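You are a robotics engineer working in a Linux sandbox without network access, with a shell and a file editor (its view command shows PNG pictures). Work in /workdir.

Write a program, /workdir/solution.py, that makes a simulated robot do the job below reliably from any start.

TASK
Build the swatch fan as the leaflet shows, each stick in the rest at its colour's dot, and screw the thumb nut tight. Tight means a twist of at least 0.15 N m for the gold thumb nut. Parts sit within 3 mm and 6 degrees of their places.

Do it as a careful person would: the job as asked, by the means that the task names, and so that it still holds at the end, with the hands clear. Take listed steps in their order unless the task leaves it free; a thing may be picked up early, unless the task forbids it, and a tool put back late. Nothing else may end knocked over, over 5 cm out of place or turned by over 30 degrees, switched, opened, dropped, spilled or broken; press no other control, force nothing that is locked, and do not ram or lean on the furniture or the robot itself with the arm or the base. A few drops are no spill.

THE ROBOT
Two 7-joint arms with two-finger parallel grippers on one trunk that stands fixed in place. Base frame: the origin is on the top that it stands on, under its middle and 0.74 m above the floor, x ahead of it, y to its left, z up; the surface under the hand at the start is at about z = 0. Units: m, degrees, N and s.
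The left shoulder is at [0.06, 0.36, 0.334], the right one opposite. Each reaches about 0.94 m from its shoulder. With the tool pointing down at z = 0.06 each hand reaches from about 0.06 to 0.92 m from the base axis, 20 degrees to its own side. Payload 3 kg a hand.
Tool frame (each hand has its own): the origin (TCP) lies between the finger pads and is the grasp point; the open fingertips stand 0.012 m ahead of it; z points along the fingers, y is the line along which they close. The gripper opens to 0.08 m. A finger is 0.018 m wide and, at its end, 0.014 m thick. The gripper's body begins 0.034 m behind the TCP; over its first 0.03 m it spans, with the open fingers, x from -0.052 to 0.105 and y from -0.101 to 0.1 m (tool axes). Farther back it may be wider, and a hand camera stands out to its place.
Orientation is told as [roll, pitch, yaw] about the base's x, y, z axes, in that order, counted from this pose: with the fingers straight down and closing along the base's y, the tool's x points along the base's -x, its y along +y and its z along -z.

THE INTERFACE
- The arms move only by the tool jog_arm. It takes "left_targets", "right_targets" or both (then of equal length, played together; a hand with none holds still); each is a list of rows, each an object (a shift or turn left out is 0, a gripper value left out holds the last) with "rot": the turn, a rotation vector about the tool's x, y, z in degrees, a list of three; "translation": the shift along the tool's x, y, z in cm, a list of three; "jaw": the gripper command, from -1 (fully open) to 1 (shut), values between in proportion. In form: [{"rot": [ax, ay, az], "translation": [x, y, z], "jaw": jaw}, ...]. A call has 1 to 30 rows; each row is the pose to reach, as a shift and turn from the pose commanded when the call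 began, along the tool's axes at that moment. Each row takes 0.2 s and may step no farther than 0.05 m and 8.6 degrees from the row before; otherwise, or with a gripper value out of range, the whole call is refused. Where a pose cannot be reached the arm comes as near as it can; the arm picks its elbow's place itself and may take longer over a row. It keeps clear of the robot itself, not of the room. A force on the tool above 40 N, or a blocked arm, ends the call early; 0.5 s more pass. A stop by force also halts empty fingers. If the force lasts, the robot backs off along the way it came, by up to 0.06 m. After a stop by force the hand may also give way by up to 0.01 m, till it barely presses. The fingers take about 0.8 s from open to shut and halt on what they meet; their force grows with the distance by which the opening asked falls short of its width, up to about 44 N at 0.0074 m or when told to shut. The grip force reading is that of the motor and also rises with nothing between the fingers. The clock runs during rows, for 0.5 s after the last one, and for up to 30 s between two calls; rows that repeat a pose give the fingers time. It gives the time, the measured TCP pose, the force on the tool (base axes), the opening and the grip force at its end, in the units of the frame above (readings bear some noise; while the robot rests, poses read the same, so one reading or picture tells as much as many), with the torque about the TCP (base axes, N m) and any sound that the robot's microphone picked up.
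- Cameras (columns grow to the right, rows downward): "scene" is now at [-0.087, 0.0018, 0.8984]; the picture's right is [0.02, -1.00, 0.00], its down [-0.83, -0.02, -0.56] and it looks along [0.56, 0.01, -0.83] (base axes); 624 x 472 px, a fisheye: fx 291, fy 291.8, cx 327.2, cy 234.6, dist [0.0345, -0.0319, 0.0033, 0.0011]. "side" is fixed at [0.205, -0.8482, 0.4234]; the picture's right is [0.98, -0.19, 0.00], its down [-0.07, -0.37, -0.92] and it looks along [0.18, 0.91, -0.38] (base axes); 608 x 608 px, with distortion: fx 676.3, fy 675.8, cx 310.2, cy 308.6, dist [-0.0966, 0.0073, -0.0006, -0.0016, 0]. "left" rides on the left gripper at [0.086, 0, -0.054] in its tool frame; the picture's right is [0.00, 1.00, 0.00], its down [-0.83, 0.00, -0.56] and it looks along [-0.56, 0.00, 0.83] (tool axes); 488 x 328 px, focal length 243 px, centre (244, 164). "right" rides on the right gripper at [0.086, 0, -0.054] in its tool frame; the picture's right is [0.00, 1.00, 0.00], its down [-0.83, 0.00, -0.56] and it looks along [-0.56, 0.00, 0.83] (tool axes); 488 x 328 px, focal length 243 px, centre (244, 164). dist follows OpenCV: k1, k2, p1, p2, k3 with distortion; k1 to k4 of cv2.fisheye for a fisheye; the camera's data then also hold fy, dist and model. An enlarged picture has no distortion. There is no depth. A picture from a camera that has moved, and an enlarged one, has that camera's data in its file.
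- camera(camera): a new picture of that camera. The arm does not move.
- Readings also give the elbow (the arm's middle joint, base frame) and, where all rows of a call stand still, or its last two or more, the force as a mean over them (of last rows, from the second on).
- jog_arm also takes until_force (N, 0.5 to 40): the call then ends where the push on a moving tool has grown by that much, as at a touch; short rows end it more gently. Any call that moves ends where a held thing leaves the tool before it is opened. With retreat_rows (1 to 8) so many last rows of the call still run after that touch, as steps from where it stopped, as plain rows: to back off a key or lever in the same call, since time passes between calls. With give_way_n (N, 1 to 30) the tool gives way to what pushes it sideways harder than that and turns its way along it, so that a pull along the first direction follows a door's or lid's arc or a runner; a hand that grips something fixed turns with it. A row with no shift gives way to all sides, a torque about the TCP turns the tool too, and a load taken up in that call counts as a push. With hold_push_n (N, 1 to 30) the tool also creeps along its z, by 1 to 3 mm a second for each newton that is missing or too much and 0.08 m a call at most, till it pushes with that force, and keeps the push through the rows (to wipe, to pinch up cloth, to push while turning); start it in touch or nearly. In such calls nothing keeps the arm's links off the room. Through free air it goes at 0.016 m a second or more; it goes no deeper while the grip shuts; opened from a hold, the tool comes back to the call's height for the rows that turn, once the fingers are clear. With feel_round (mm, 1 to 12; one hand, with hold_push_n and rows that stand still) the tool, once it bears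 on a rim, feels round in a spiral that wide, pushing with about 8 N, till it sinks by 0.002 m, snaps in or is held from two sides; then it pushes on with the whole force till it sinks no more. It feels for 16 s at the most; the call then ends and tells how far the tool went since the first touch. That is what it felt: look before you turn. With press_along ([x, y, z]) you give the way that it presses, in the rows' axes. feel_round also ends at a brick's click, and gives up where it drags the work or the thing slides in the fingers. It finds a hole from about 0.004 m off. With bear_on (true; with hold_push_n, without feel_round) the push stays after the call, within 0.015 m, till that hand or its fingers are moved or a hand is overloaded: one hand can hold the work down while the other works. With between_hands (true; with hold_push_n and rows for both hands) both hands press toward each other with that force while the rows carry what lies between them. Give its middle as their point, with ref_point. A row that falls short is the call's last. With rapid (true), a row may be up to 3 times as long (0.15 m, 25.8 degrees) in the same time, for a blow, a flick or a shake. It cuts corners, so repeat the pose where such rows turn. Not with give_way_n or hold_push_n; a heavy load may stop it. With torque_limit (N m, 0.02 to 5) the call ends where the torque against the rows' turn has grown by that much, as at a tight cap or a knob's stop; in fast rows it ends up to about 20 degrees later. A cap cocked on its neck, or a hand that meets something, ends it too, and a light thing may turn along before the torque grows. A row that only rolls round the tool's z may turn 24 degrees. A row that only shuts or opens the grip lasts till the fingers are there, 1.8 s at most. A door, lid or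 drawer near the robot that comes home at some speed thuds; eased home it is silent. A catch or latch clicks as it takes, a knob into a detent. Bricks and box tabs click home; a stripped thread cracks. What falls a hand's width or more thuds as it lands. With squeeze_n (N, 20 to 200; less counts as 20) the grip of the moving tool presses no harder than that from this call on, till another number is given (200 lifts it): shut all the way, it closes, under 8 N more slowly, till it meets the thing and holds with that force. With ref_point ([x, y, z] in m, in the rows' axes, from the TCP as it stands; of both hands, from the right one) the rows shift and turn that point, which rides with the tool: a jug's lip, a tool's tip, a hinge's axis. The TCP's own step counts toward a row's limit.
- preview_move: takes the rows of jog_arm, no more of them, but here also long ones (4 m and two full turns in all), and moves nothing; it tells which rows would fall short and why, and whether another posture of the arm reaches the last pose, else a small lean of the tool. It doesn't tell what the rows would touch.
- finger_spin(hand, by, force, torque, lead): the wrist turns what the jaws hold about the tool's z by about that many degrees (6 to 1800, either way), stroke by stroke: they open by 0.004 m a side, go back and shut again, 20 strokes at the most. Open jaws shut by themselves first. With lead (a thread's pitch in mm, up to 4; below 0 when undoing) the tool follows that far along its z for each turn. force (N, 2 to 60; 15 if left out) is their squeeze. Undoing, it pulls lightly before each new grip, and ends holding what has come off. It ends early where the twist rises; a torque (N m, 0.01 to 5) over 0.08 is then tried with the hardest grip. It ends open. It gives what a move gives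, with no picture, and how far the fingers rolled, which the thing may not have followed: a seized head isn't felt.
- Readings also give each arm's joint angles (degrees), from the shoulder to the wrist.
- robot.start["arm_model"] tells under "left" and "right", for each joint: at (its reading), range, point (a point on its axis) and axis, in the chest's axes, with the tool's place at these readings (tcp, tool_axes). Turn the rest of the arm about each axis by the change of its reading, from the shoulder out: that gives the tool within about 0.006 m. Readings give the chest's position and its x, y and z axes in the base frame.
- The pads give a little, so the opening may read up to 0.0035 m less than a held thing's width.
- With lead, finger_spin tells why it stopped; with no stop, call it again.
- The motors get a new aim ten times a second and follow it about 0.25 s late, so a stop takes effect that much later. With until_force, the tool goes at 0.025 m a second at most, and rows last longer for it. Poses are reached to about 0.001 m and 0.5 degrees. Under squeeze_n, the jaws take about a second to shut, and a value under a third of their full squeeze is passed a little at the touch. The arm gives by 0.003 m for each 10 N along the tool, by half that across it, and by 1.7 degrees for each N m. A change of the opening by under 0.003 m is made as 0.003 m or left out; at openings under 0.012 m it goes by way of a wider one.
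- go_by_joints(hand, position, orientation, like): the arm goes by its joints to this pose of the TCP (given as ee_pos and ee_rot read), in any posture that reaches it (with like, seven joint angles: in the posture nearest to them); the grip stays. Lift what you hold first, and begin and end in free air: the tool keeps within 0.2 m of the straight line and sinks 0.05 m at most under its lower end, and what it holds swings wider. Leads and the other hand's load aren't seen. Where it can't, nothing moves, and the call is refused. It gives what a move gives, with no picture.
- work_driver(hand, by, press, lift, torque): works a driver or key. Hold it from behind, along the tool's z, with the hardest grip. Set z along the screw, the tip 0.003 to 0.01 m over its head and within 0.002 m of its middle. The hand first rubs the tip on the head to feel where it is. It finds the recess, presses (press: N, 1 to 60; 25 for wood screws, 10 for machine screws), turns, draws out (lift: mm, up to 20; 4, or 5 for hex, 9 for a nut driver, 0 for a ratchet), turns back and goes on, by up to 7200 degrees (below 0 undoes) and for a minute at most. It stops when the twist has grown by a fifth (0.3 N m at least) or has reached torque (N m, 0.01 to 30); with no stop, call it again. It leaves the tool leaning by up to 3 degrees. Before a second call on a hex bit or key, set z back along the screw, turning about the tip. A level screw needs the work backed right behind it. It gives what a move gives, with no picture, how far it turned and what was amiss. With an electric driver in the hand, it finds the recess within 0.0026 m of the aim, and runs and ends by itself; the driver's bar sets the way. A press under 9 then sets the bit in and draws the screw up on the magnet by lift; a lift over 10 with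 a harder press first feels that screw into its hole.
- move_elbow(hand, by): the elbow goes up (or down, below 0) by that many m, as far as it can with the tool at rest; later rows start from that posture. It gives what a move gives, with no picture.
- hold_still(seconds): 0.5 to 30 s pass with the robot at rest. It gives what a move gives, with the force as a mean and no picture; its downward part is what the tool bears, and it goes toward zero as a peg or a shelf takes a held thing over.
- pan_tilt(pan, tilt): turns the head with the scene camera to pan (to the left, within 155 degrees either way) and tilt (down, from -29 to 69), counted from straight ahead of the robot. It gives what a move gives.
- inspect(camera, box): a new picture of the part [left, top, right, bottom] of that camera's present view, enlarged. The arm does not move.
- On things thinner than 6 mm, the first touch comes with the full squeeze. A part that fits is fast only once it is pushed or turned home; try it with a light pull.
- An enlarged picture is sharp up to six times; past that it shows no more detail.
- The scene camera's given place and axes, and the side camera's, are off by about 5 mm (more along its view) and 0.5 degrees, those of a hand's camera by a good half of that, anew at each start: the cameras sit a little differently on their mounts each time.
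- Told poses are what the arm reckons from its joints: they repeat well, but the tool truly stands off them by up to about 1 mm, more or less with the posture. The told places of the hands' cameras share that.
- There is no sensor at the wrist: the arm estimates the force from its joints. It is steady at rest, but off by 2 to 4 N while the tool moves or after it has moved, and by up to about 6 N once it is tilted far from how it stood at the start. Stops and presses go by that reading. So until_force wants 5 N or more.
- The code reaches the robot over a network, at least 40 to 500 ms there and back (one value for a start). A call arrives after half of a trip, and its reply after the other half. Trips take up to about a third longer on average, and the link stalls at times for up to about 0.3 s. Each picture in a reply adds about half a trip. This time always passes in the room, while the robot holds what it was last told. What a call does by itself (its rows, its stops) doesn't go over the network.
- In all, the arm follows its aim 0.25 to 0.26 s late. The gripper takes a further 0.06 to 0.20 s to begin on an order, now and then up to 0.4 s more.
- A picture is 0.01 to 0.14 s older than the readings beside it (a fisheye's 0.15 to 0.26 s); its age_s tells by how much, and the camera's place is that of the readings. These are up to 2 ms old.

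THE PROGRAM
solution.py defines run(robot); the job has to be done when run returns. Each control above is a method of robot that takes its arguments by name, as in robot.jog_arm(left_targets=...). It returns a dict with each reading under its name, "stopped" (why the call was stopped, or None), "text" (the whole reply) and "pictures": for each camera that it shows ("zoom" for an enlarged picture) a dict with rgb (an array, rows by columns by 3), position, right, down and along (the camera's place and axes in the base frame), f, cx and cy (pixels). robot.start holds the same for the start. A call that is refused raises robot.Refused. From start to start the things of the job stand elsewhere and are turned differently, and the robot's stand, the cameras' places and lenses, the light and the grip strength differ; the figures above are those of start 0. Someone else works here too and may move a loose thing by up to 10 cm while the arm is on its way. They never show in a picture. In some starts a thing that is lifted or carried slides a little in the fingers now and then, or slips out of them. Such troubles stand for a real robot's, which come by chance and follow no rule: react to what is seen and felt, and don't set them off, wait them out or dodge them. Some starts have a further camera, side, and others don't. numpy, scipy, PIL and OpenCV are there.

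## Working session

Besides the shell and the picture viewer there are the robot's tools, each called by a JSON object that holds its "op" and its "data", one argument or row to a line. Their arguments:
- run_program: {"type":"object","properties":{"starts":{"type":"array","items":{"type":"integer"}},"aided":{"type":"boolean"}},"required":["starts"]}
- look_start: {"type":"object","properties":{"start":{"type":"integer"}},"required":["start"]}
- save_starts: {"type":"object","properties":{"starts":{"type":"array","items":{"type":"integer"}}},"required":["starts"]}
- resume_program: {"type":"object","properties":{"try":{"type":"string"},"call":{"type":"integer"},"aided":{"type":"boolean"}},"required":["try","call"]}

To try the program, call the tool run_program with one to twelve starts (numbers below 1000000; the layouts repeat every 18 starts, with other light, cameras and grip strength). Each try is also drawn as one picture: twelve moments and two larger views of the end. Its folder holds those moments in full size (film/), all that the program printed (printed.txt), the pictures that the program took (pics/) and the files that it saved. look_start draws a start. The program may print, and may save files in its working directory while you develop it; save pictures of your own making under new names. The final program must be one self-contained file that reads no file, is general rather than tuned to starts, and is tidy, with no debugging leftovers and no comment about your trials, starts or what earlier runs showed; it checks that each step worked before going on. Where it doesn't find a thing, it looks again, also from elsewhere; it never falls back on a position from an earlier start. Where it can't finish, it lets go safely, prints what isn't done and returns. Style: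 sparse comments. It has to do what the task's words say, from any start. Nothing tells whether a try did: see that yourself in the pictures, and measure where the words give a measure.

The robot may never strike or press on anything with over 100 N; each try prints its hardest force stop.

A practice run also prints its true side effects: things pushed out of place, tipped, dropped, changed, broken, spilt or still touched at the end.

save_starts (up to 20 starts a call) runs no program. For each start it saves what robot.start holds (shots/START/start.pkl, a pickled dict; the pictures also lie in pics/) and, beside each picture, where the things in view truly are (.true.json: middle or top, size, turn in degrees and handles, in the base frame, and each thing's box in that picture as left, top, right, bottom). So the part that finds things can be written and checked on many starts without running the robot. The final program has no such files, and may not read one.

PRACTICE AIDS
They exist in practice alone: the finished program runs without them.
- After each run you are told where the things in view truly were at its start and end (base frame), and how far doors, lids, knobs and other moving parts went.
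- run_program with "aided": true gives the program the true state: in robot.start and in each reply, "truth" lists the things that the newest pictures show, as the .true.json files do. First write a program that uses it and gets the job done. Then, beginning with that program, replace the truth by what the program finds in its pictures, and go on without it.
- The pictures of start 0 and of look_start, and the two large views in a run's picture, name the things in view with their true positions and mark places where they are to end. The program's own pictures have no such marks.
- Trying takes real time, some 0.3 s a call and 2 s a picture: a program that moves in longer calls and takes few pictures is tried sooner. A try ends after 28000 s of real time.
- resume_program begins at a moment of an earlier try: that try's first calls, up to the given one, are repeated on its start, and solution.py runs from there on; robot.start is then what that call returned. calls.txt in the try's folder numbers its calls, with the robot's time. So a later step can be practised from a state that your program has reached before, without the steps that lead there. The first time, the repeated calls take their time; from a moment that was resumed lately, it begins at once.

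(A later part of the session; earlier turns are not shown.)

{"op": "run_program", "data": {
  "starts": [7,19,20,26,27,28,34,35]
}}

```text
start 7: the program ran to its end; ended at 1042 s after 596 calls; force stops 0; side effects: none; picture: runs/023_start7/film.png
truly, at the start (base frame, m): swatch stand middle [0.274, 0.102, 0.028], turned 104.0 degrees; purple display stick middle [0.319, 0.348, 0.019], turned -89.0 degrees; blue display stick middle [0.309, -0.139, 0.019], turned -90.0 degrees; teal display stick middle [0.309, -0.181, 0.019], turned -90.0 degrees; green display stick middle [0.317, 0.432, 0.019], turned -89.0 degrees; yellow display stick middle [0.32, 0.307, 0.019], turned -89.0 degrees; orange display stick middle [0.309, -0.097, 0.019], turned -90.0 degrees; red display stick middle [0.318, 0.39, 0.019], turned -89.0 degrees; gold thumb nut middle [0.305, -0.223, 0.015], turned 90.0 degrees; swatch fan leaflet middle [0.598, 0.115, 0.133], turned -83.0 degrees; parts board middle [0.319, 0.37, 0.009], turned -89.0 degrees; parts board middle [0.31, -0.16, 0.009], turned -90.0 degrees
truly, at the end (base frame, m): swatch stand middle [0.274, 0.102, 0.028], turned 105.0 degrees; purple display stick middle [0.326, 0.056, 0.026], turned 180.0 degrees; blue display stick middle [0.301, 0.061, 0.029], turned 155.0 degrees; teal display stick middle [0.281, 0.078, 0.032], turned 129.0 degrees; green display stick middle [0.268, 0.1, 0.035], turned 105.0 degrees; yellow display stick middle [0.267, 0.126, 0.038], turned 79.0 degrees; orange display stick middle [0.277, 0.149, 0.041], turned 54.0 degrees; red display stick middle [0.297, 0.167, 0.044], turned 29.0 degrees; gold thumb nut middle [0.326, 0.116, 0.052], turned 67.0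 degrees; swatch fan leaflet middle [0.598, 0.115, 0.133], turned -83.0 degrees; parts board middle [0.319, 0.37, 0.009], turned -89.0 degrees; purple towel middle [0.368, 0.614, 0.023], its own corners [[0.29, 0.678, 0.003], [0.362, 0.561, 0.002], [0.479, 0.557, 0.003], [0.334, 0.696, 0.011]], 25% lying open
 296 [ 303.16 -222.99   22.29] in hand [-0.66 -0.64 -0.55]
   pinch 298 24.299999999999997 24.1
   held nut 299 [-0.9   0.03 -0.34] [ -22.04 -337.41   62.3 ]
   stand 303 [ 323.85  115.09    0.13 -166.27]
   held nut 305 [-0.94  0.03 -0.32] [14.14  0.17 82.72]
   tip 306 [-0.9  0.1  0. ] 0.6
   held nut 309 [-0.98  0.03 -0.31] [ 0.31 -0.1  74.75]
   centred 309 True
  # 310 jog_arm left 502.0 [0.3248, 0.1157, 0.0652] [0.0, 0.0, -0.3]  F [2.0, 1.4, 0.9] 0.0243 23.9 stopped in row 16 (left hand): the force on the tool changed by as much as was asked; the commanded pose now lies on the row's line, as far along as t
   held nut 311 [-0.69  0.04 -0.51] [ 0.37  0.2  64.7 ]
   twist 312 -0.01
   strokes left 2.1 (np.float64(3.3101531906514623), 200)
   strokes right 2.0 (np.float64(215.0519831738696), 200)
CHOOSE strokes left {'left': 2.1, 'right': 2.5}
   twist 314 0.03
   stand 316 [ 323.7   115.54   -0.04 -166.08]
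   nut on post 320 [ 0.83 -0.19 63.94]
   twist 325 0.0
   nut on post 327 [-0.53  0.35 64.07]
   twist 331 -0.02
   nut on post 333 [-0.64  0.5  63.05]
   twist 337 0.04
   nut on post 339 [-0.76  0.38 62.57]
   twist 343 0.03
   nut on post 345 [-0.58  0.39 62.52]
   twist 349 -0.02
   nut on post 351 [-0.78  0.47 61.65]
   twist 355 0.04
   nut on post 357 [-0.56  0.6  61.06]
   twist 361 0.0
   nut on post 363 [-0.71  0.59 60.81]
   twist 367 0.01
   nut on post 369 [-0.74  0.46 60.18]
   twist 373 0.01
   nut on post 375 [-0.68  0.4  59.67]
   twist 379 0.03
   nut on post 381 [-0.7   0.23 58.85]
   twist 385 0.11
   nut on post 387 [-0.81  0.39 58.76]
   twist 391 0.07
   twist 396 0.12
   twist 401 0.13
   twist 406 -0.1
   twist 411 0.14
   twist 416 -0.06
   twist 421 0.15
   twist 426 0.02
   twist 431 0.09
   twist 436 0.11
   twist 441 -0.02
   twist 446 0.16
   twist 451 0.05
   twist 456 0.17
   twist 461 0.07
   twist 466 0.07
   twist 471 0.1
   twist 476 -0.08
   twist 481 0.19
   nut on post 483 [-0.64  0.54 58.68]
   twist 487 0.07
   twist 492 0.15
   twist 497 -0.02
   twist 502 0.12
   twist 507 0.07
   twist 512 0.02
   twist 517 0.11
   twist 522 -0.07
   twist 527 0.1
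   twist 532 0.1
   twist 537 0.09
   twist 542 0.07
   twist 547 0.04
   twist 552 0.13
   twist 557 0.06
   twist 562 0.12
   twist 567 0.01
   twist 572 0.13
   twist 577 0.13
   twist 582 -0.08
   twist 587 0.19
   nut on post 589 [-0.47  0.08 58.76]
   stand 592 [ 324.04  115.62    0.23 -165.84]
The fan is built and the nut is tight.
END t 1042.2 calls 596

start 19: the program ran to its end; ended at 753 s after 455 calls; force stops 0; side effects: none; picture: runs/023_start19/film.png
truly, at the start (base frame, m): swatch stand middle [0.246, 0.078, 0.028], turned 4.0 degrees; purple display stick middle [0.303, 0.289, 0.019], turned -101.0 degrees; blue display stick middle [0.29, -0.189, 0.019], turned -87.0 degrees; teal display stick middle [0.293, -0.231, 0.019], turned -87.0 degrees; green display stick middle [0.319, 0.371, 0.019], turned -101.0 degrees; yellow display stick middle [0.295, 0.247, 0.019], turned -101.0 degrees; orange display stick middle [0.288, -0.147, 0.019], turned -87.0 degrees; red display stick middle [0.311, 0.33, 0.019], turned -101.0 degrees; gold thumb nut middle [0.291, -0.273, 0.015], turned 93.0 degrees; swatch fan leaflet middle [0.564, 0.079, 0.133], turned -89.0 degrees; parts board middle [0.292, -0.21, 0.009], turned -87.0 degrees; parts board middle [0.308, 0.309, 0.009], turned -101.0 degrees
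truly, at the end (base frame, m): swatch stand middle [0.245, 0.078, 0.028], turned 4.0 degrees; purple display stick middle [0.191, 0.037, 0.026], turned 79.0 degrees; blue display stick middle [0.201, 0.059, 0.029], turned 54.0 degrees; teal display stick middle [0.219, 0.077, 0.032], turned 29.0 degrees; green display stick middle [0.245, 0.084, 0.035], turned 4.0 degrees; yellow display stick middle [0.27, 0.08, 0.038], turned -21.0 degrees; orange display stick middle [0.291, 0.067, 0.041], turned -46.0 degrees; red display stick middle [0.305, 0.044, 0.044], turned -71.0 degrees; gold thumb nut middle [0.249, 0.025, 0.052], turned 72.0 degrees; swatch fan leaflet middle [0.564, 0.079, 0.133], turned -89.0 degrees; parts board middle [0.308, 0.309, 0.009], turned -101.0 degrees; purple towel middle [0.368, 0.564, 0.023], its own corners [[0.29, 0.628, 0.003], [0.362, 0.511, 0.002], [0.479, 0.507, 0.003], [0.333, 0.646, 0.011]], 25% lying open
at 296 True [-0.15 -0.27  1.08 -0.16 -0.35 -0.47]
CHOOSE nut left 0 {'l0': 0.0, 'l45': 5.5, 'l90': 2.4, 'l135': 1.5, 'l180': 0.0, 'l225': 1.5, 'l270': 1.5, 'l315': 1.5}
   nut 307 [ 292.78 -273.08   20.06] in hand [  2.26  10.79 -94.78]
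   nut 309 [ 292.29 -273.05   20.92] in hand [ -0.46  -0.05 -24.7 ]
   nut 311 [ 291.6  -273.07   21.42] in hand [-0.59  0.12 -0.65]
   pinch 313 24.400000000000002 27.0
   held nut 314 [-0.9   0.32 -0.43] [  42.   -298.37   61.38]
   stand 319 [251.08  24.7   -0.51  94.52]
   held nut 321 [-0.87  0.32 -0.46] [14.18  0.24 82.71]
   tip 322 [-1.5  0.2  0. ] 0.61
   held nut 325 [-0.93  0.32 -0.42] [ 0.43  0.22 75.07]
   held nut 328 [-0.92  0.33 -0.42] [ 0.04  0.13 75.36]
   centred 328 True
   held nut 330 [-0.53  0.33 -0.86] [ 0.42  0.3  63.92]
   twist 331 0.01
   strokes left 2.0 (np.float64(-14.487075757752166), 200)
   strokes right 2.0 (np.float64(217.76500785395805), 200)
CHOOSE strokes left {'left': 2.0, 'right': 2.5}
   twist 333 0.01
   stand 335 [250.82  24.88  -0.71  94.44]
   nut on post 339 [-0.73 -0.69 64.  ]
   twist 344 0.01
   nut on post 346 [ 0.21  0.54 63.27]
   twist 350 -0.02
   nut on post 352 [ 0.13  0.67 62.65]
   twist 356 -0.02
   nut on post 358 [ 0.22  0.73 62.16]
   twist 362 -0.01
   nut on post 364 [ 0.04  0.55 61.72]
   twist 368 0.02
   nut on post 370 [ 0.04  0.59 61.15]
  # 373 jog_arm left 595.4 [0.2501, 0.0252, 0.0623] [0.0, -0.1, -103.8]  F [-1.9, 0.3, -1.6] 0.0241 26.9 stopped in row 13 (left hand): the torque grew by the amount asked; the commanded pose is now the measured one
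   twist 374 0.02
   nut on post 376 [ 0.03  0.69 61.07]
   twist 380 0.08
   nut on post 382 [-0.74  0.22 60.14]
   twist 386 0.01
   nut on post 388 [-0.43  0.65 59.5 ]
   twist 392 0.04
   nut on post 394 [-0.66  0.44 58.97]
   twist 398 0.01
   nut on post 400 [-0.57  0.96 58.69]
   twist 404 0.03
   nut on post 406 [-0.51  1.03 58.19]
  # 409 jog_arm left 681.5 [0.2491, 0.0251, 0.0599] [-0.1, -0.1, -86.5]  F [-2.0, 1.2, 2.6] 0.0238 26.4 stopped in row 10 (left hand): the torque grew by the amount asked; the commanded pose is now the measured one
   twist 410 -0.02
   nut on post 412 [-0.33  0.83 58.08]
   twist 416 0.03
   twist 421 0.21
   nut on post 423 [-0.63  0.24 57.73]
   twist 427 0.07
   twist 432 -0.1
   twist 437 0.14
   twist 442 0.05
   twist 447 0.21
   nut on post 449 [-0.48  0.74 58.02]
   stand 452 [249.79  25.27   0.01  94.07]
The fan is built and the nut is tight.
END t 753.0 calls 455

start 20: the program ran to its end; ended at 757 s after 427 calls; force stops 0; side effects: none; picture: runs/023_start20/film.png
truly, at the start (base frame, m): swatch stand middle [0.237, -0.049, 0.028], turned 158.0 degrees; purple display stick middle [0.297, 0.199, 0.019], turned -90.0 degrees; blue display stick middle [0.309, -0.289, 0.019], turned -90.0 degrees; teal display stick middle [0.309, -0.331, 0.019], turned -90.0 degrees; green display stick middle [0.297, 0.283, 0.019], turned -90.0 degrees; yellow display stick middle [0.298, 0.157, 0.019], turned -90.0 degrees; orange display stick middle [0.309, -0.247, 0.019], turned -90.0 degrees; red display stick middle [0.297, 0.241, 0.019], turned -90.0 degrees; gold thumb nut middle [0.305, -0.373, 0.015], turned 90.0 degrees; swatch fan leaflet middle [0.53, 0.014, 0.133], turned -86.0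 degrees; parts board middle [0.31, -0.31, 0.009], turned -90.0 degrees
truly, at the end (base frame, m): swatch stand middle [0.237, -0.05, 0.028], turned 158.0 degrees; purple display stick middle [0.304, -0.036, 0.026], turned -127.0 degrees; blue display stick middle [0.285, -0.053, 0.029], turned -151.0 degrees; teal display stick middle [0.26, -0.059, 0.032], turned -177.0 degrees; green display stick middle [0.234, -0.055, 0.035], turned 158.0 degrees; yellow display stick middle [0.214, -0.041, 0.038], turned 133.0 degrees; orange display stick middle [0.2, -0.02, 0.041], turned 108.0 degrees; red display stick middle [0.198, 0.007, 0.044], turned 82.0 degrees; gold thumb nut middle [0.256, -0.001, 0.052], turned -110.0 degrees; purple towel middle [0.368, 0.464, 0.023], its own corners [[0.29, 0.528, 0.003], [0.362, 0.411, 0.002], [0.479, 0.407, 0.003], [0.334, 0.546, 0.011]], 25% lying open; parts board middle [0.31, -0.31, 0.009], turned -90.0 degrees; swatch fan leaflet middle [0.53, 0.014, 0.133], turned -86.0 degrees; parts board middle [0.298, 0.22, 0.009], turned -90.0 degrees
0.4  -0.79]
CHOOSE nut left 180 {'l0': 0.0, 'l45': 6.4, 'l90': 3.3, 'l135': 1.5, 'l180': 0.0, 'l225': 1.5, 'l270': 1.5, 'l315': 1.5}
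   nut 286 [ 302.69 -372.26   18.51] in hand [  5.39   1.63 -96.9 ]
   nut 288 [ 304.69 -372.25   21.85] in hand [ -2.27   0.39 -22.56]
   nut 290 [ 304.22 -372.32   21.29] in hand [ 0.32  0.32 -1.14]
   pinch 292 24.299999999999997 24.1
   held nut 293 [-0.12  0.13 -0.79] [  47.15 -371.89   62.03]
   stand 299 [ 256.18   -0.59   -0.09 -111.93]
   held nut 301 [ 0.11  0.14 -0.94] [14.81  0.06 83.24]
   tip 302 [-0.7  0.1  0. ] 0.51
   held nut 305 [ 0.12  0.14 -0.94] [ 0.59 -0.41 75.2 ]
   held nut 308 [ 0.17  0.14 -0.97] [-0.25  0.7  75.77]
   held nut 311 [ 0.13  0.14 -0.95] [-0.2  -0.32 75.19]
   centred 311 True
  # 312 jog_arm left 504.4 [0.2558, -0.0003, 0.0655] [0.2, 0.2, -0.1]  F [-0.4, -0.4, 1.9] 0.0243 23.6 stopped in row 17 (left hand): the force on the tool changed by as much as was asked; the commanded pose now lies on the row's line, as far along as t
   held nut 313 [ 0.58  0.11 -1.08] [ 0.13  0.18 64.33]
   twist 314 0.01
   strokes left 2.0 (np.float64(-13.073715032467476), 200)
   strokes right 2.0 (np.float64(212.5957328921181), 200)
CHOOSE strokes left {'left': 2.0, 'right': 2.5}
   twist 316 -0.02
   stand 318 [ 255.3     0.06    0.36 -111.92]
   nut on post 322 [ 0.22 -0.35 64.48]
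   twist 327 -0.03
   nut on post 329 [-0.01 -0.07 63.81]
   twist 333 0.0
   nut on post 335 [ 0.09 -0.08 63.32]
   twist 339 -0.01
   nut on post 341 [ 0.03  0.05 62.95]
   twist 345 -0.02
   nut on post 347 [-0.1   0.03 62.24]
   twist 351 -0.02
   nut on post 353 [ 0.04  0.21 61.84]
   twist 357 -0.01
   nut on post 359 [-0.21  0.1  61.46]
   twist 363 -0.03
   nut on post 365 [ 0.08  0.07 60.73]
   twist 369 -0.02
   nut on post 371 [-0.16  0.35 60.11]
   twist 375 0.01
   nut on post 377 [-0.03  0.24 59.57]
   twist 381 -0.02
   nut on post 383 [ 0.16  0.19 58.81]
  # 386 jog_arm left 690.5 [0.2559, -0.0005, 0.0599] [-0.1, 0.0, 150.1]  F [-0.1, -1.8, 0.5] 0.0238 23.5 stopped in row 25 (left hand): the torque grew by the amount asked; the commanded pose is now the measured one
   twist 387 -0.17
   nut on post 389 [-0.3   0.13 58.56]
   twist 393 0.22
   nut on post 395 [-0.26  0.09 58.77]
   twist 399 0.17
   twist 404 0.04
   twist 409 0.09
   twist 414 -0.04
   twist 419 0.3
   nut on post 421 [-0.38  0.49 58.49]
   stand 424 [ 255.15    0.09    0.69 -111.79]
The fan is built and the nut is tight.
END t 757.1 calls 427

start 26: the program ran to its end; ended at 688 s after 427 calls; force stops 0; side effects: none; picture: runs/023_start26/film.png
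truly, at the start (base frame, m): swatch stand middle [0.319, 0.065, 0.028], turned -85.0 degrees; purple display stick middle [0.309, 0.299, 0.019], turned -90.0 degrees; blue display stick middle [0.307, -0.203, 0.019], turned -90.0 degrees; teal display stick middle [0.308, -0.245, 0.019], turned -90.0 degrees; green display stick middle [0.309, 0.383, 0.019], turned -90.0 degrees; yellow display stick middle [0.309, 0.257, 0.019], turned -90.0 degrees; orange display stick middle [0.307, -0.161, 0.019], turned -90.0 degrees; red display stick middle [0.309, 0.341, 0.019], turned -90.0 degrees; gold thumb nut middle [0.261, -0.295, 0.015], turned 104.0 degrees; swatch fan leaflet middle [0.58, 0.119, 0.133], turned -77.0 degrees; parts board middle [0.308, -0.224, 0.009], turned -90.0 degrees
truly, at the end (base frame, m): swatch stand middle [0.319, 0.067, 0.028], turned -85.0 degrees; purple display stick middle [0.276, 0.121, 0.026], turned -10.0 degrees; blue display stick middle [0.3, 0.111, 0.029], turned -35.0 degrees; teal display stick middle [0.317, 0.092, 0.032], turned -60.0 degrees; green display stick middle [0.325, 0.068, 0.035], turned -85.0 degrees; yellow display stick middle [0.322, 0.042, 0.038], turned -110.0 degrees; orange display stick middle [0.307, 0.02, 0.041], turned -136.0 degrees; red display stick middle [0.285, 0.007, 0.044], turned -161.0 degrees; gold thumb nut middle [0.266, 0.062, 0.052], turned -128.0 degrees; swatch fan leaflet middle [0.58, 0.119, 0.133], turned -77.0 degrees; parts board middle [0.31, 0.32, 0.009], turned -90.0 degrees; purple towel middle [0.368, 0.564, 0.023], its own corners [[0.29, 0.628, 0.003], [0.362, 0.511, 0.002], [0.479, 0.507, 0.003], [0.334, 0.646, 0.011]], 25% lying open; parts board middle [0.308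, -0.224, 0.009], turned -90.0 degrees
71.01  0.09  9.51  0.1  30.45] eye [-0.42 -0.33 55.06]
   held 270 [71.02  0.08  9.49  0.05 30.5 ] eye [ 0.13 -0.02 45.11]
   in_seat 270 True [0.06 0.11 0.11 0.06 0.22 0.29]
   in_seat 274 True [-0.12  0.28  0.36 -0.13  0.45 -1.  ]
CHOOSE nut left 180 {'l0': 10.9, 'l45': 6.0, 'l90': 3.8, 'l135': 1.5, 'l180': 0.0, 'l225': 1.5, 'l270': 2.9, 'l315': 1.5}
  # 278 go_by_joints REFUSED it found no way there; nothing moved
   nut 281 [ 262.26 -295.79   22.66] in hand [  2.37   1.6  -92.78]
   nut 283 [ 261.32 -295.89   21.11] in hand [  1.19   0.32 -27.62]
   nut 285 [ 262.75 -295.72   22.03] in hand [-1.38  0.26 -0.2 ]
   pinch 287 23.400000000000002 41.7
   held nut 288 [-1.5  -0.15 -0.19] [  -3.73 -356.24   61.74]
   stand 293 [266.77  60.59  -0.07   5.09]
   held nut 295 [-1.48 -0.15 -0.21] [12.27 -6.89 83.21]
   tip 296 [-1.1 -0.1  0. ] 0.72
   held nut 299 [-1.54 -0.15 -0.18] [-0.16 -0.43 75.05]
   held nut 302 [-1.57 -0.15 -0.16] [ 0.2   0.36 75.46]
   centred 302 True
  # 303 jog_arm left 438.5 [0.2661, 0.0617, 0.0648] [-0.1, 0.1, -30.2]  F [-1.9, 2.4, -0.5] 0.0234 40.8 stopped in row 16 (left hand): the force on the tool changed by as much as was asked; the commanded pose now lies on the row's line, as far along as t
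   held nut 304 [-1.18 -0.16 -0.42] [ 0.03  0.61 64.55]
   twist 305 -0.16
   strokes left 2.0 (np.float64(-9.352476498164123), 200)
   strokes right 2.0 (np.float64(217.96473747445737), 200)
CHOOSE strokes left {'left': 2.0, 'right': 2.5}
   twist 307 0.0
   stand 309 [266.47  60.9   -0.16   4.88]
   nut on post 313 [ 0.22  0.42 64.07]
   twist 318 0.0
   nut on post 320 [-0.89 -0.17 64.01]
   twist 324 -0.03
   nut on post 326 [-0.87 -0.02 63.35]
   twist 330 -0.03
   nut on post 332 [-0.81 -0.1  63.11]
   twist 336 0.02
   nut on post 338 [-0.97  0.   62.41]
   twist 342 -0.01
   nut on post 344 [-0.91  0.13 61.81]
   twist 348 0.14
   nut on post 350 [-0.89  0.44 61.42]
   twist 354 -0.13
   nut on post 356 [-0.92  0.16 60.79]
   twist 360 0.02
   nut on post 362 [-0.9   0.25 60.13]
   twist 366 -0.01
   nut on post 368 [-0.96 -0.05 59.65]
   twist 372 0.08
   nut on post 374 [-1.12  0.05 59.12]
   twist 378 -0.02
   twist 383 -0.03
   twist 388 -0.01
   twist 393 0.07
   twist 398 0.06
   twist 403 0.23
   nut on post 405 [-1.04  0.25 58.6 ]
   twist 409 0.09
   twist 414 0.02
   twist 419 0.32
   nut on post 421 [-1.1   0.01 58.56]
   stand 424 [266.31  61.87   0.08   4.59]
The fan is built and the nut is tight.
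END t 687.8 calls 427

start 27: the program ran to its end; ended at 670 s after 430 calls; force stops 0; side effects: none; picture: runs/023_start27/film.png
truly, at the start (base frame, m): swatch stand middle [0.228, 0.038, 0.028], turned -14.0 degrees; purple display stick middle [0.309, 0.253, 0.019], turned -92.0 degrees; blue display stick middle [0.276, -0.247, 0.019], turned -92.0 degrees; teal display stick middle [0.274, -0.289, 0.019], turned -92.0 degrees; green display stick middle [0.312, 0.337, 0.019], turned -92.0 degrees; yellow display stick middle [0.308, 0.211, 0.019], turned -92.0 degrees; orange display stick middle [0.277, -0.205, 0.019], turned -92.0 degrees; red display stick middle [0.311, 0.295, 0.019], turned -92.0 degrees; gold thumb nut middle [0.268, -0.331, 0.015], turned 88.0 degrees; swatch fan leaflet middle [0.565, 0.033, 0.133], turned -83.0 degrees; parts board middle [0.276, -0.268, 0.009], turned -92.0 degrees; parts board middle [0.311, 0.274, 0.009], turned -92.0 degrees
truly, at the end (base frame, m): swatch stand middle [0.227, 0.039, 0.028], turned -14.0 degrees; purple display stick middle [0.162, 0.017, 0.026], turned 61.0 degrees; blue display stick middle [0.179, 0.035, 0.029], turned 36.0 degrees; teal display stick middle [0.203, 0.045, 0.032], turned 11.0 degrees; green display stick middle [0.229, 0.045, 0.035], turned -14.0 degrees; yellow display stick middle [0.251, 0.034, 0.038], turned -39.0 degrees; orange display stick middle [0.267, 0.013, 0.041], turned -64.0 degrees; red display stick middle [0.273, -0.012, 0.044], turned -90.0 degrees; gold thumb nut middle [0.214, -0.013, 0.052], turned -160.0 degrees; purple towel middle [0.368, 0.514, 0.023], its own corners [[0.29, 0.578, 0.003], [0.362, 0.461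, 0.002], [0.479, 0.457, 0.003], [0.333, 0.596, 0.011]], 25% lying open; swatch fan leaflet middle [0.565, 0.033, 0.133], turned -83.0 degrees; parts board middle [0.311, 0.274, 0.009], turned -92.0 degrees; parts board middle [0.276, -0.268, 0.009], turned -92.0 degrees
2 {'yellow': [214, -13, 51], 'orange': [216, -12, 26], 'stand': [215, -12, 76], 'red': [214, -13, 2], 'green': [215, -13, 76], 'purple': [215, -13, 151], 'teal': [215, -13, 101], 'blue': [215, -13, 127], 'nut': [214, -315, 0]}
CHOOSE nut left 225 {}
  # 297 go_by_joints REFUSED it found no way there; nothing moved
   nut 300 [ 215.93 -318.01   20.72] in hand [  0.06   4.27 -93.56]
   nut 302 [ 216.26 -317.94   21.23] in hand [ -0.93   0.63 -25.79]
   nut 304 [ 216.17 -318.01   21.53] in hand [-0.46  0.46 -1.04]
   pinch 306 23.8 29.4
   held nut 307 [-1.1   0.2  -0.74] [   1.9  -305.24   61.31]
  # 309 go_by_joints REFUSED it found no way there; nothing moved
  # SHORT 310 left [ 164.75 -217.77  114.9  -103.86    9.52    2.35] [ 189.11 -264.2   115.   -119.4     5.3     0.5 ] [ 30.9  53.2  58.  100.5 -54.5  63.4  -9.1]
   stand 313 [215.61 -12.57  -0.01  76.08]
   held nut 315 [-0.56  0.19 -1.11] [14.53  0.04 82.51]
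   tip 316 [ 0.1 -0.1  0. ] 0.61
   held nut 319 [-0.53  0.19 -1.13] [ 0.18  0.05 74.72]
   centred 319 True
   held nut 321 [ 0.43  0.16 -1.51] [ 1.25 -0.04 64.07]
   twist 322 -0.01
   strokes left 2.0 (np.float64(-21.229772193600922), 200)
   strokes right 2.0 (np.float64(219.83720373219185), 200)
CHOOSE strokes left {'left': 2.0, 'right': 2.5}
   twist 324 0.0
   stand 326 [214.97 -12.21   0.21  76.  ]
   nut on post 330 [ 0.09 -0.42 65.29]
   twist 335 -0.01
   nut on post 337 [ 0.93 -0.37 63.72]
   twist 341 0.02
   nut on post 343 [ 0.73 -0.39 63.16]
   twist 347 -0.02
   nut on post 349 [ 0.89 -0.44 62.61]
   twist 353 0.01
   nut on post 355 [ 0.72 -0.32 62.04]
   twist 359 -0.02
   nut on post 361 [ 0.71 -0.31 61.52]
   twist 365 0.01
   nut on post 367 [ 0.66 -0.32 61.12]
   twist 371 -0.02
   nut on post 373 [ 0.55 -0.28 60.65]
   twist 377 0.01
   nut on post 379 [ 0.39 -0.2  60.05]
   twist 383 -0.02
   nut on post 385 [ 0.44 -0.14 59.36]
   twist 389 -0.01
   nut on post 391 [ 0.24 -0.23 58.87]
  # 394 jog_arm left 618.6 [0.2136, -0.0124, 0.0595] [-0.1, -0.2, 177.9]  F [-0.1, 1.2, 1.5] 0.0236 30.2 stopped in row 22 (left hand): the torque grew by the amount asked; the commanded pose is now the measured one
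   twist 395 0.06
   nut on post 397 [ 0.06 -0.34 58.39]
   twist 401 0.13
   twist 406 0.36
   nut on post 408 [ 0.17 -0.36 58.42]
   twist 412 0.05
   twist 417 0.14
   twist 422 0.28
   nut on post 424 [ 0.13 -0.33 58.43]
   stand 427 [213.81 -11.73   0.1   75.67]
The fan is built and the nut is tight.
END t 670.4 calls 430

start 28: the program ran to its end; ended at 813 s after 406 calls; force stops 0; side effects: none; picture: runs/023_start28/film.png
truly, at the start (base frame, m): swatch stand middle [0.229, 0.016, 0.028], turned 9.0 degrees; purple display stick middle [0.253, 0.231, 0.019], turned -93.0 degrees; blue display stick middle [0.26, -0.236, 0.019], turned -92.0 degrees; teal display stick middle [0.258, -0.278, 0.019], turned -92.0 degrees; green display stick middle [0.258, 0.314, 0.019], turned -93.0 degrees; yellow display stick middle [0.251, 0.189, 0.019], turned -93.0 degrees; orange display stick middle [0.261, -0.194, 0.019], turned -92.0 degrees; red display stick middle [0.255, 0.272, 0.019], turned -93.0 degrees; gold thumb nut middle [0.23, -0.321, 0.015], turned 44.0 degrees; swatch fan leaflet middle [0.518, 0.033, 0.133], turned -96.0 degrees; parts board middle [0.26, -0.257, 0.009], turned -92.0 degrees
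truly, at the end (base frame, m): swatch stand middle [0.228, 0.016, 0.028], turned 9.0 degrees; purple display stick middle [0.177, -0.031, 0.026], turned 85.0 degrees; blue display stick middle [0.186, -0.006, 0.029], turned 59.0 degrees; teal display stick middle [0.204, 0.013, 0.032], turned 34.0 degrees; green display stick middle [0.226, 0.022, 0.035], turned 9.0 degrees; yellow display stick middle [0.253, 0.021, 0.038], turned -16.0 degrees; orange display stick middle [0.275, 0.009, 0.041], turned -41.0 degrees; red display stick middle [0.291, -0.012, 0.044], turned -66.0 degrees; gold thumb nut middle [0.236, -0.036, 0.052], turned -160.0 degrees; swatch fan leaflet middle [0.518, 0.033, 0.133], turned -96.0 degrees; purple towel middle [0.318, 0.514, 0.023], its own corners [[0.24, 0.578, 0.003], [0.312, 0.461, 0.002], [0.429, 0.457, 0.003], [0.283, 0.596, 0.011]], 25% lying open
1] in hand [ -0.7    0.5  -25.98]
  # 280 jog_arm left 516.8 [0.2289, -0.321, 0.0292] [-0.2, 0.2, 178.4]  F [-0.9, 0.5, 1.8] 0.0361 0.4 stopped in row 13 (left hand): the force on the tool changed by as much as was asked; the commanded pose now lies on the row's line, as far along as t
   nut 281 [ 228.83 -320.97   20.93] in hand [-0.51 -0.06 -8.62]
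nut: the fingers did not get round the nut
CHOOSE nut left 180 {'l180': 0.4, 'l225': 1.5}
  # 284 go_by_joints REFUSED it found no way there; nothing moved
  # 286 go_by_joints REFUSED it found no way there; nothing moved
   nut 289 [ 228.   -320.89   20.02] in hand [  0.98   0.33 -95.4 ]
   nut 291 [ 228.75 -320.96   21.33] in hand [ -0.24   0.61 -25.37]
   nut 293 [ 228.91 -320.94   21.38] in hand [-0.08  0.4  -1.45]
   pinch 295 23.7 35.8
   held nut 296 [-0.61  0.25 -1.1 ] [  -7.31 -284.1    61.39]
  # 298 go_by_joints REFUSED it found no way there; nothing moved
  # SHORT 299 left [ 155.31 -223.79  114.8  -137.98    9.94   -4.88] [ 186.88 -263.6   114.4  -156.3     5.2    -3.6 ] [ 27.1  60.3  65.5  99.  -62.3  70.6 -42.8]
   stand 302 [236.56 -35.75  -0.62 100.  ]
   held nut 304 [-0.5   0.24 -1.17] [14.12 -0.32 83.65]
   tip 305 [-1.2 -0.4  0. ] 0.43
   held nut 308 [-0.62  0.25 -1.1 ] [-0.51 -0.35 75.61]
   held nut 311 [-0.68  0.24 -1.06] [-0.07 -0.36 75.66]
   centred 311 True
   held nut 313 [ 0.46  0.27 -1.72] [ 1.14 -0.25 63.74]
   twist 314 -0.01
   strokes left 2.0 (np.float64(-20.118135585094734), 200)
   strokes right 2.0 (np.float64(215.50925058912534), 200)
CHOOSE strokes left {'left': 2.0, 'right': 2.5}
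   twist 316 0.01
   stand 318 [235.65 -36.36  -0.54  99.78]
   nut on post 322 [ 0.54  0.12 63.85]
   twist 327 0.0
   nut on post 329 [ 0.4  -0.04 63.02]
   twist 333 0.0
   nut on post 335 [ 0.37 -0.12 62.69]
   twist 339 -0.03
   nut on post 341 [ 0.25  0.05 62.11]
   twist 345 0.0
   nut on post 347 [ 0.44  0.19 61.57]
   twist 351 0.0
   nut on post 353 [ 0.17  0.1  60.92]
   twist 357 -0.06
   nut on post 359 [-0.08  0.16 60.34]
   twist 363 0.02
   nut on post 365 [ 0.14  0.27 59.97]
   twist 369 -0.21
   nut on post 371 [ 0.02  0.23 59.27]
   twist 375 -0.01
   nut on post 377 [-0.42  0.14 58.93]
   twist 381 0.02
   nut on post 383 [-0.2   0.21 58.26]
   twist 387 0.28
   nut on post 389 [-0.34  0.4  57.69]
   twist 393 0.07
   twist 398 0.29
   nut on post 400 [-0.21  0.17 57.54]
   stand 403 [234.72 -35.38   0.28  99.51]
The fan is built and the nut is tight.
END t 812.9 calls 406

start 34: the program ran to its end; ended at 1448 s after 737 calls; force stops 0; side effects: none; picture: runs/023_start34/film.png
truly, at the start (base frame, m): swatch stand middle [0.247, -0.062, 0.028], turned 165.0 degrees; purple display stick middle [0.341, 0.202, 0.019], turned -81.0 degrees; blue display stick middle [0.307, -0.292, 0.019], turned -97.0 degrees; teal display stick middle [0.301, -0.334, 0.019], turned -97.0 degrees; green display stick middle [0.329, 0.285, 0.019], turned -81.0 degrees; yellow display stick middle [0.348, 0.16, 0.019], turned -81.0 degrees; orange display stick middle [0.312, -0.251, 0.019], turned -97.0 degrees; red display stick middle [0.335, 0.243, 0.019], turned -81.0 degrees; gold thumb nut middle [0.292, -0.375, 0.015], turned 83.0 degrees; swatch fan leaflet middle [0.55, -0.121, 0.133], turned -89.0 degrees; parts board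 middle [0.339, 0.222, 0.009], turned -81.0 degrees; parts board middle [0.305, -0.313, 0.009], turned -97.0 degrees
truly, at the end (base frame, m): swatch stand middle [0.247, -0.062, 0.028], turned 165.0 degrees; purple display stick middle [0.312, -0.04, 0.026], turned -120.0 degrees; blue display stick middle [0.296, -0.059, 0.029], turned -144.0 degrees; teal display stick middle [0.272, -0.069, 0.032], turned -170.0 degrees; green display stick middle [0.246, -0.068, 0.035], turned 165.0 degrees; yellow display stick middle [0.35, 0.101, 0.007], turned 29.0 degrees; orange display stick middle [0.312, -0.251, 0.019], turned -97.0 degrees; red display stick middle [0.335, 0.243, 0.019], turned -81.0 degrees; gold thumb nut middle [0.292, -0.375, 0.015], turned 83.0 degrees; swatch fan leaflet middle [0.55, -0.121, 0.133], turned -89.0 degrees; purple towel middle [0.368, 0.464, 0.023], its own corners [[0.29, 0.528, 0.003], [0.362, 0.411, 0.002], [0.479, 0.407, 0.003], [0.334, 0.546, 0.011]], 25% lying open; parts board middle [0.339, 0.222, 0.009], turned -81.0 degrees; parts board middle [0.305, -0.313, 0.009], turned -97.0 degrees
1, -30], 'stand': [260, -10, -105], 'red': [275, 237, 9], 'green': [260, -10, -105], 'orange': [255, -245, -7], 'teal': [260, -10, -79], 'blue': [260, -10, -55], 'nut': [292, -375, 0]}
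  # 682 go_by_joints REFUSED it found no way there; nothing moved
  # SHORT 683 right [340.   239.43 307.41   0.68  -0.49  -0.24] [340.13 299.65 280.2    0.5   -0.5    0.1 ] [65.2 32.9  2.4 79.3 -1.8 67.6 67.5]
   notice 692 {'purple': [259, -11, -30], 'stand': [260, -10, -105], 'red': [275, 237, 9], 'green': [260, -10, -105], 'orange': [255, -245, -7], 'teal': [260, -10, -79], 'blue': [260, -10, -55], 'nut': [292, -375, 0]}
   notice 696 {'purple': [259, -11, -30], 'stand': [260, -10, -105], 'red': [275, 237, 9], 'green': [260, -10, -105], 'orange': [255, -245, -7], 'teal': [260, -10, -79], 'blue': [260, -10, -55], 'nut': [292, -375, 0]}
   notice 701 {'purple': [259, -11, -30], 'stand': [260, -10, -105], 'red': [275, 237, 9], 'green': [260, -10, -105], 'orange': [255, -245, -7], 'teal': [260, -10, -79], 'blue': [260, -10, -55], 'nut': [292, -375, 0]}
   notice 710 {'purple': [259, -11, -30], 'stand': [260, -10, -105], 'red': [275, 237, 9], 'green': [260, -10, -105], 'orange': [255, -245, -7], 'teal': [260, -10, -79], 'blue': [260, -10, -55], 'nut': [292, -375, 0]}
   notice 714 {'purple': [259, -11, -30], 'stand': [260, -10, -105], 'red': [275, 237, 9], 'green': [260, -10, -105], 'orange': [255, -245, -7], 'teal': [260, -10, -79], 'blue': [260, -10, -55], 'nut': [292, -375, 0]}
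  # 716 go_by_joints REFUSED it found no way there; nothing moved
  # SHORT 717 right [340.   237.77 306.29  90.72   0.26  -0.52] [340.13 296.15 279.3  117.9    0.2   -0.2 ] [ 65.9  32.4   1.4  80.1  -1.1  67.4 -50.5]
   notice 726 {'purple': [259, -11, -30], 'stand': [260, -10, -105], 'red': [275, 237, 9], 'green': [260, -10, -105], 'orange': [255, -245, -7], 'teal': [260, -10, -79], 'blue': [260, -10, -55], 'nut': [292, -375, 0]}
   notice 730 {'purple': [259, -11, -30], 'stand': [260, -10, -105], 'red': [275, 237, 9], 'green': [260, -10, -105], 'orange': [255, -245, -7], 'teal': [260, -10, -79], 'blue': [260, -10, -55], 'nut': [292, -375, 0]}
yellow stick: the yellow was not found
Not done: the yellow stick is not in place, nor what comes after it.
  # 732 go_by_joints REFUSED it found no way there; nothing moved
  # SHORT 733 left [ 340.   -240.99  307.14  -91.13    0.4     0.7 ] [ 339.66 -298.79  280.9  -118.      0.3     0.6 ] [ 66.5  32.9   0.9  79.1  -1.2  67.8 -50.3]
END t 1448.1 calls 737

start 35: the program ran to its end; ended at 943 s after 500 calls; force stops 0; side effects: none; picture: runs/023_start35/film.png
truly, at the start (base frame, m): swatch stand middle [0.228, 0.006, 0.028], turned -155.0 degrees; purple display stick middle [0.318, 0.249, 0.019], turned -103.0 degrees; blue display stick middle [0.28, -0.235, 0.019], turned -88.0 degrees; teal display stick middle [0.281, -0.277, 0.019], turned -88.0 degrees; green display stick middle [0.336, 0.331, 0.019], turned -103.0 degrees; yellow display stick middle [0.309, 0.208, 0.019], turned -103.0 degrees; orange display stick middle [0.278, -0.193, 0.019], turned -88.0 degrees; red display stick middle [0.327, 0.29, 0.019], turned -103.0 degrees; gold thumb nut middle [0.279, -0.319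, 0.015], turned 92.0 degrees; swatch fan leaflet middle [0.58, 0.063, 0.133], turned -81.0 degrees; parts board middle [0.281, -0.256, 0.009], turned -88.0 degrees; parts board middle [0.323, 0.269, 0.009], turned -103.0 degrees
truly, at the end (base frame, m): swatch stand middle [0.228, 0.006, 0.028], turned -155.0 degrees; purple display stick middle [0.265, 0.065, 0.026], turned -80.0 degrees; blue display stick middle [0.263, 0.039, 0.029], turned -105.0 degrees; teal display stick middle [0.251, 0.016, 0.032], turned -130.0 degrees; green display stick middle [0.231, 0.0, 0.035], turned -155.0 degrees; yellow display stick middle [0.206, -0.006, 0.038], turned 180.0 degrees; orange display stick middle [0.181, 0.0, 0.041], turned 155.0 degrees; red display stick middle [0.16, 0.016, 0.044], turned 129.0 degrees; gold thumb nut middle [0.206, 0.054, 0.052], turned -165.0 degrees; swatch fan leaflet middle [0.58, 0.063, 0.133], turned -81.0 degrees; purple towel middle [0.368, 0.514, 0.023], its own corners [[0.29, 0.578, 0.003], [0.362, 0.461, 0.002], [0.479, 0.457, 0.003], [0.333, 0.596, 0.011]], 25% lying open; parts board middle [0.323, 0.269, 0.009], turned -103.0 degrees; parts board middle [0.281, -0.256, 0.009], turned -88.0 degrees
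 3.9, 'right': 2.0}
   twist 345 0.0
  # POSTURE 347 right [  71.   -2.   -0.  149.   -0.   33. -154.] [  87.   -2.  -17.  149.   -1.   33. -153.]
   stand 348 [205.77  54.27   1.4  -65.49]
   nut on post 352 [ 0.35 -0.83 64.3 ]
   twist 357 0.04
   nut on post 359 [ 0.34  1.13 63.98]
  # 362 jog_arm right 647.1 [0.2064, 0.0536, 0.0652] [0.1, 0.1, 148.6]  F [0.6, 0.7, 0.4] 0.0244 21.6 stopped in row 11 (right hand): the torque grew by the amount asked; the commanded pose is now the measured one
   twist 363 0.0
   nut on post 365 [ 0.64  1.14 63.98]
  # 368 jog_arm right 657.8 [0.2066, 0.0539, 0.0656] [0.2, -0.1, 174.3]  F [1.7, 0.4, 0.1] 0.0237 21.2 stopped in row 8 (right hand): the torque grew by the amount asked; the commanded pose is now the measured one
   twist 369 0.0
   nut on post 371 [ 0.45  1.06 63.97]
   twist 375 0.02
   nut on post 377 [ 0.37  0.76 63.29]
   twist 381 0.01
   nut on post 383 [ 0.43  0.95 62.87]
   twist 387 -0.03
   nut on post 389 [ 0.33  0.8  62.12]
   twist 393 0.02
   nut on post 395 [ 0.54  0.98 61.87]
   twist 399 -0.04
   nut on post 401 [ 0.48  0.98 61.63]
   twist 405 0.0
   nut on post 407 [ 0.81  0.74 60.77]
   twist 411 -0.04
   nut on post 413 [ 0.23  0.6  60.03]
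   twist 417 -0.02
   nut on post 419 [ 0.24  0.7  59.56]
   twist 423 -0.02
   nut on post 425 [ 0.31  0.69 59.07]
  # 428 jog_arm right 807.0 [0.2065, 0.0528, 0.0599] [0.1, 0.1, 148.3]  F [1.5, 1.8, 0.4] 0.0239 20.9 stopped in row 11 (right hand): the torque grew by the amount asked; the commanded pose is now the measured one
   twist 429 0.02
   nut on post 431 None
nut: the nut is not seen on the post
   strokes left 3.3 (np.float64(-18.340121148270285), 200)
   strokes right 2.0 (np.float64(224.4807413600497), 200)
CHOOSE strokes left {'left': 3.8, 'right': 2.0}
   twist 433 0.04
   stand 441 [205.84  53.46  -0.05 -65.35]
   nut on post 445 [-0.14 -0.32 58.25]
  # 449 jog_arm left 856.1 [0.2065, 0.0538, 0.0612] [0.1, -0.1, -31.4]  F [-0.5, -0.1, 0.3] 0.0237 20.6 stopped in row 3 (left hand): the torque grew by the amount asked; the commanded pose is now the measured one
   twist 450 -0.02
   nut on post 452 [-0.58  0.34 58.24]
   twist 456 0.23
   nut on post 458 [-0.59  0.39 58.51]
   twist 462 0.01
   twist 467 -0.06
   twist 472 0.09
   twist 477 0.02
   twist 482 0.09
   twist 487 0.08
   twist 492 0.18
   nut on post 494 [-0.75 -0.07 58.61]
   stand 497 [205.13  53.63   0.91 -64.97]
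The fan is built and the nut is tight.
END t 942.9 calls 500
```

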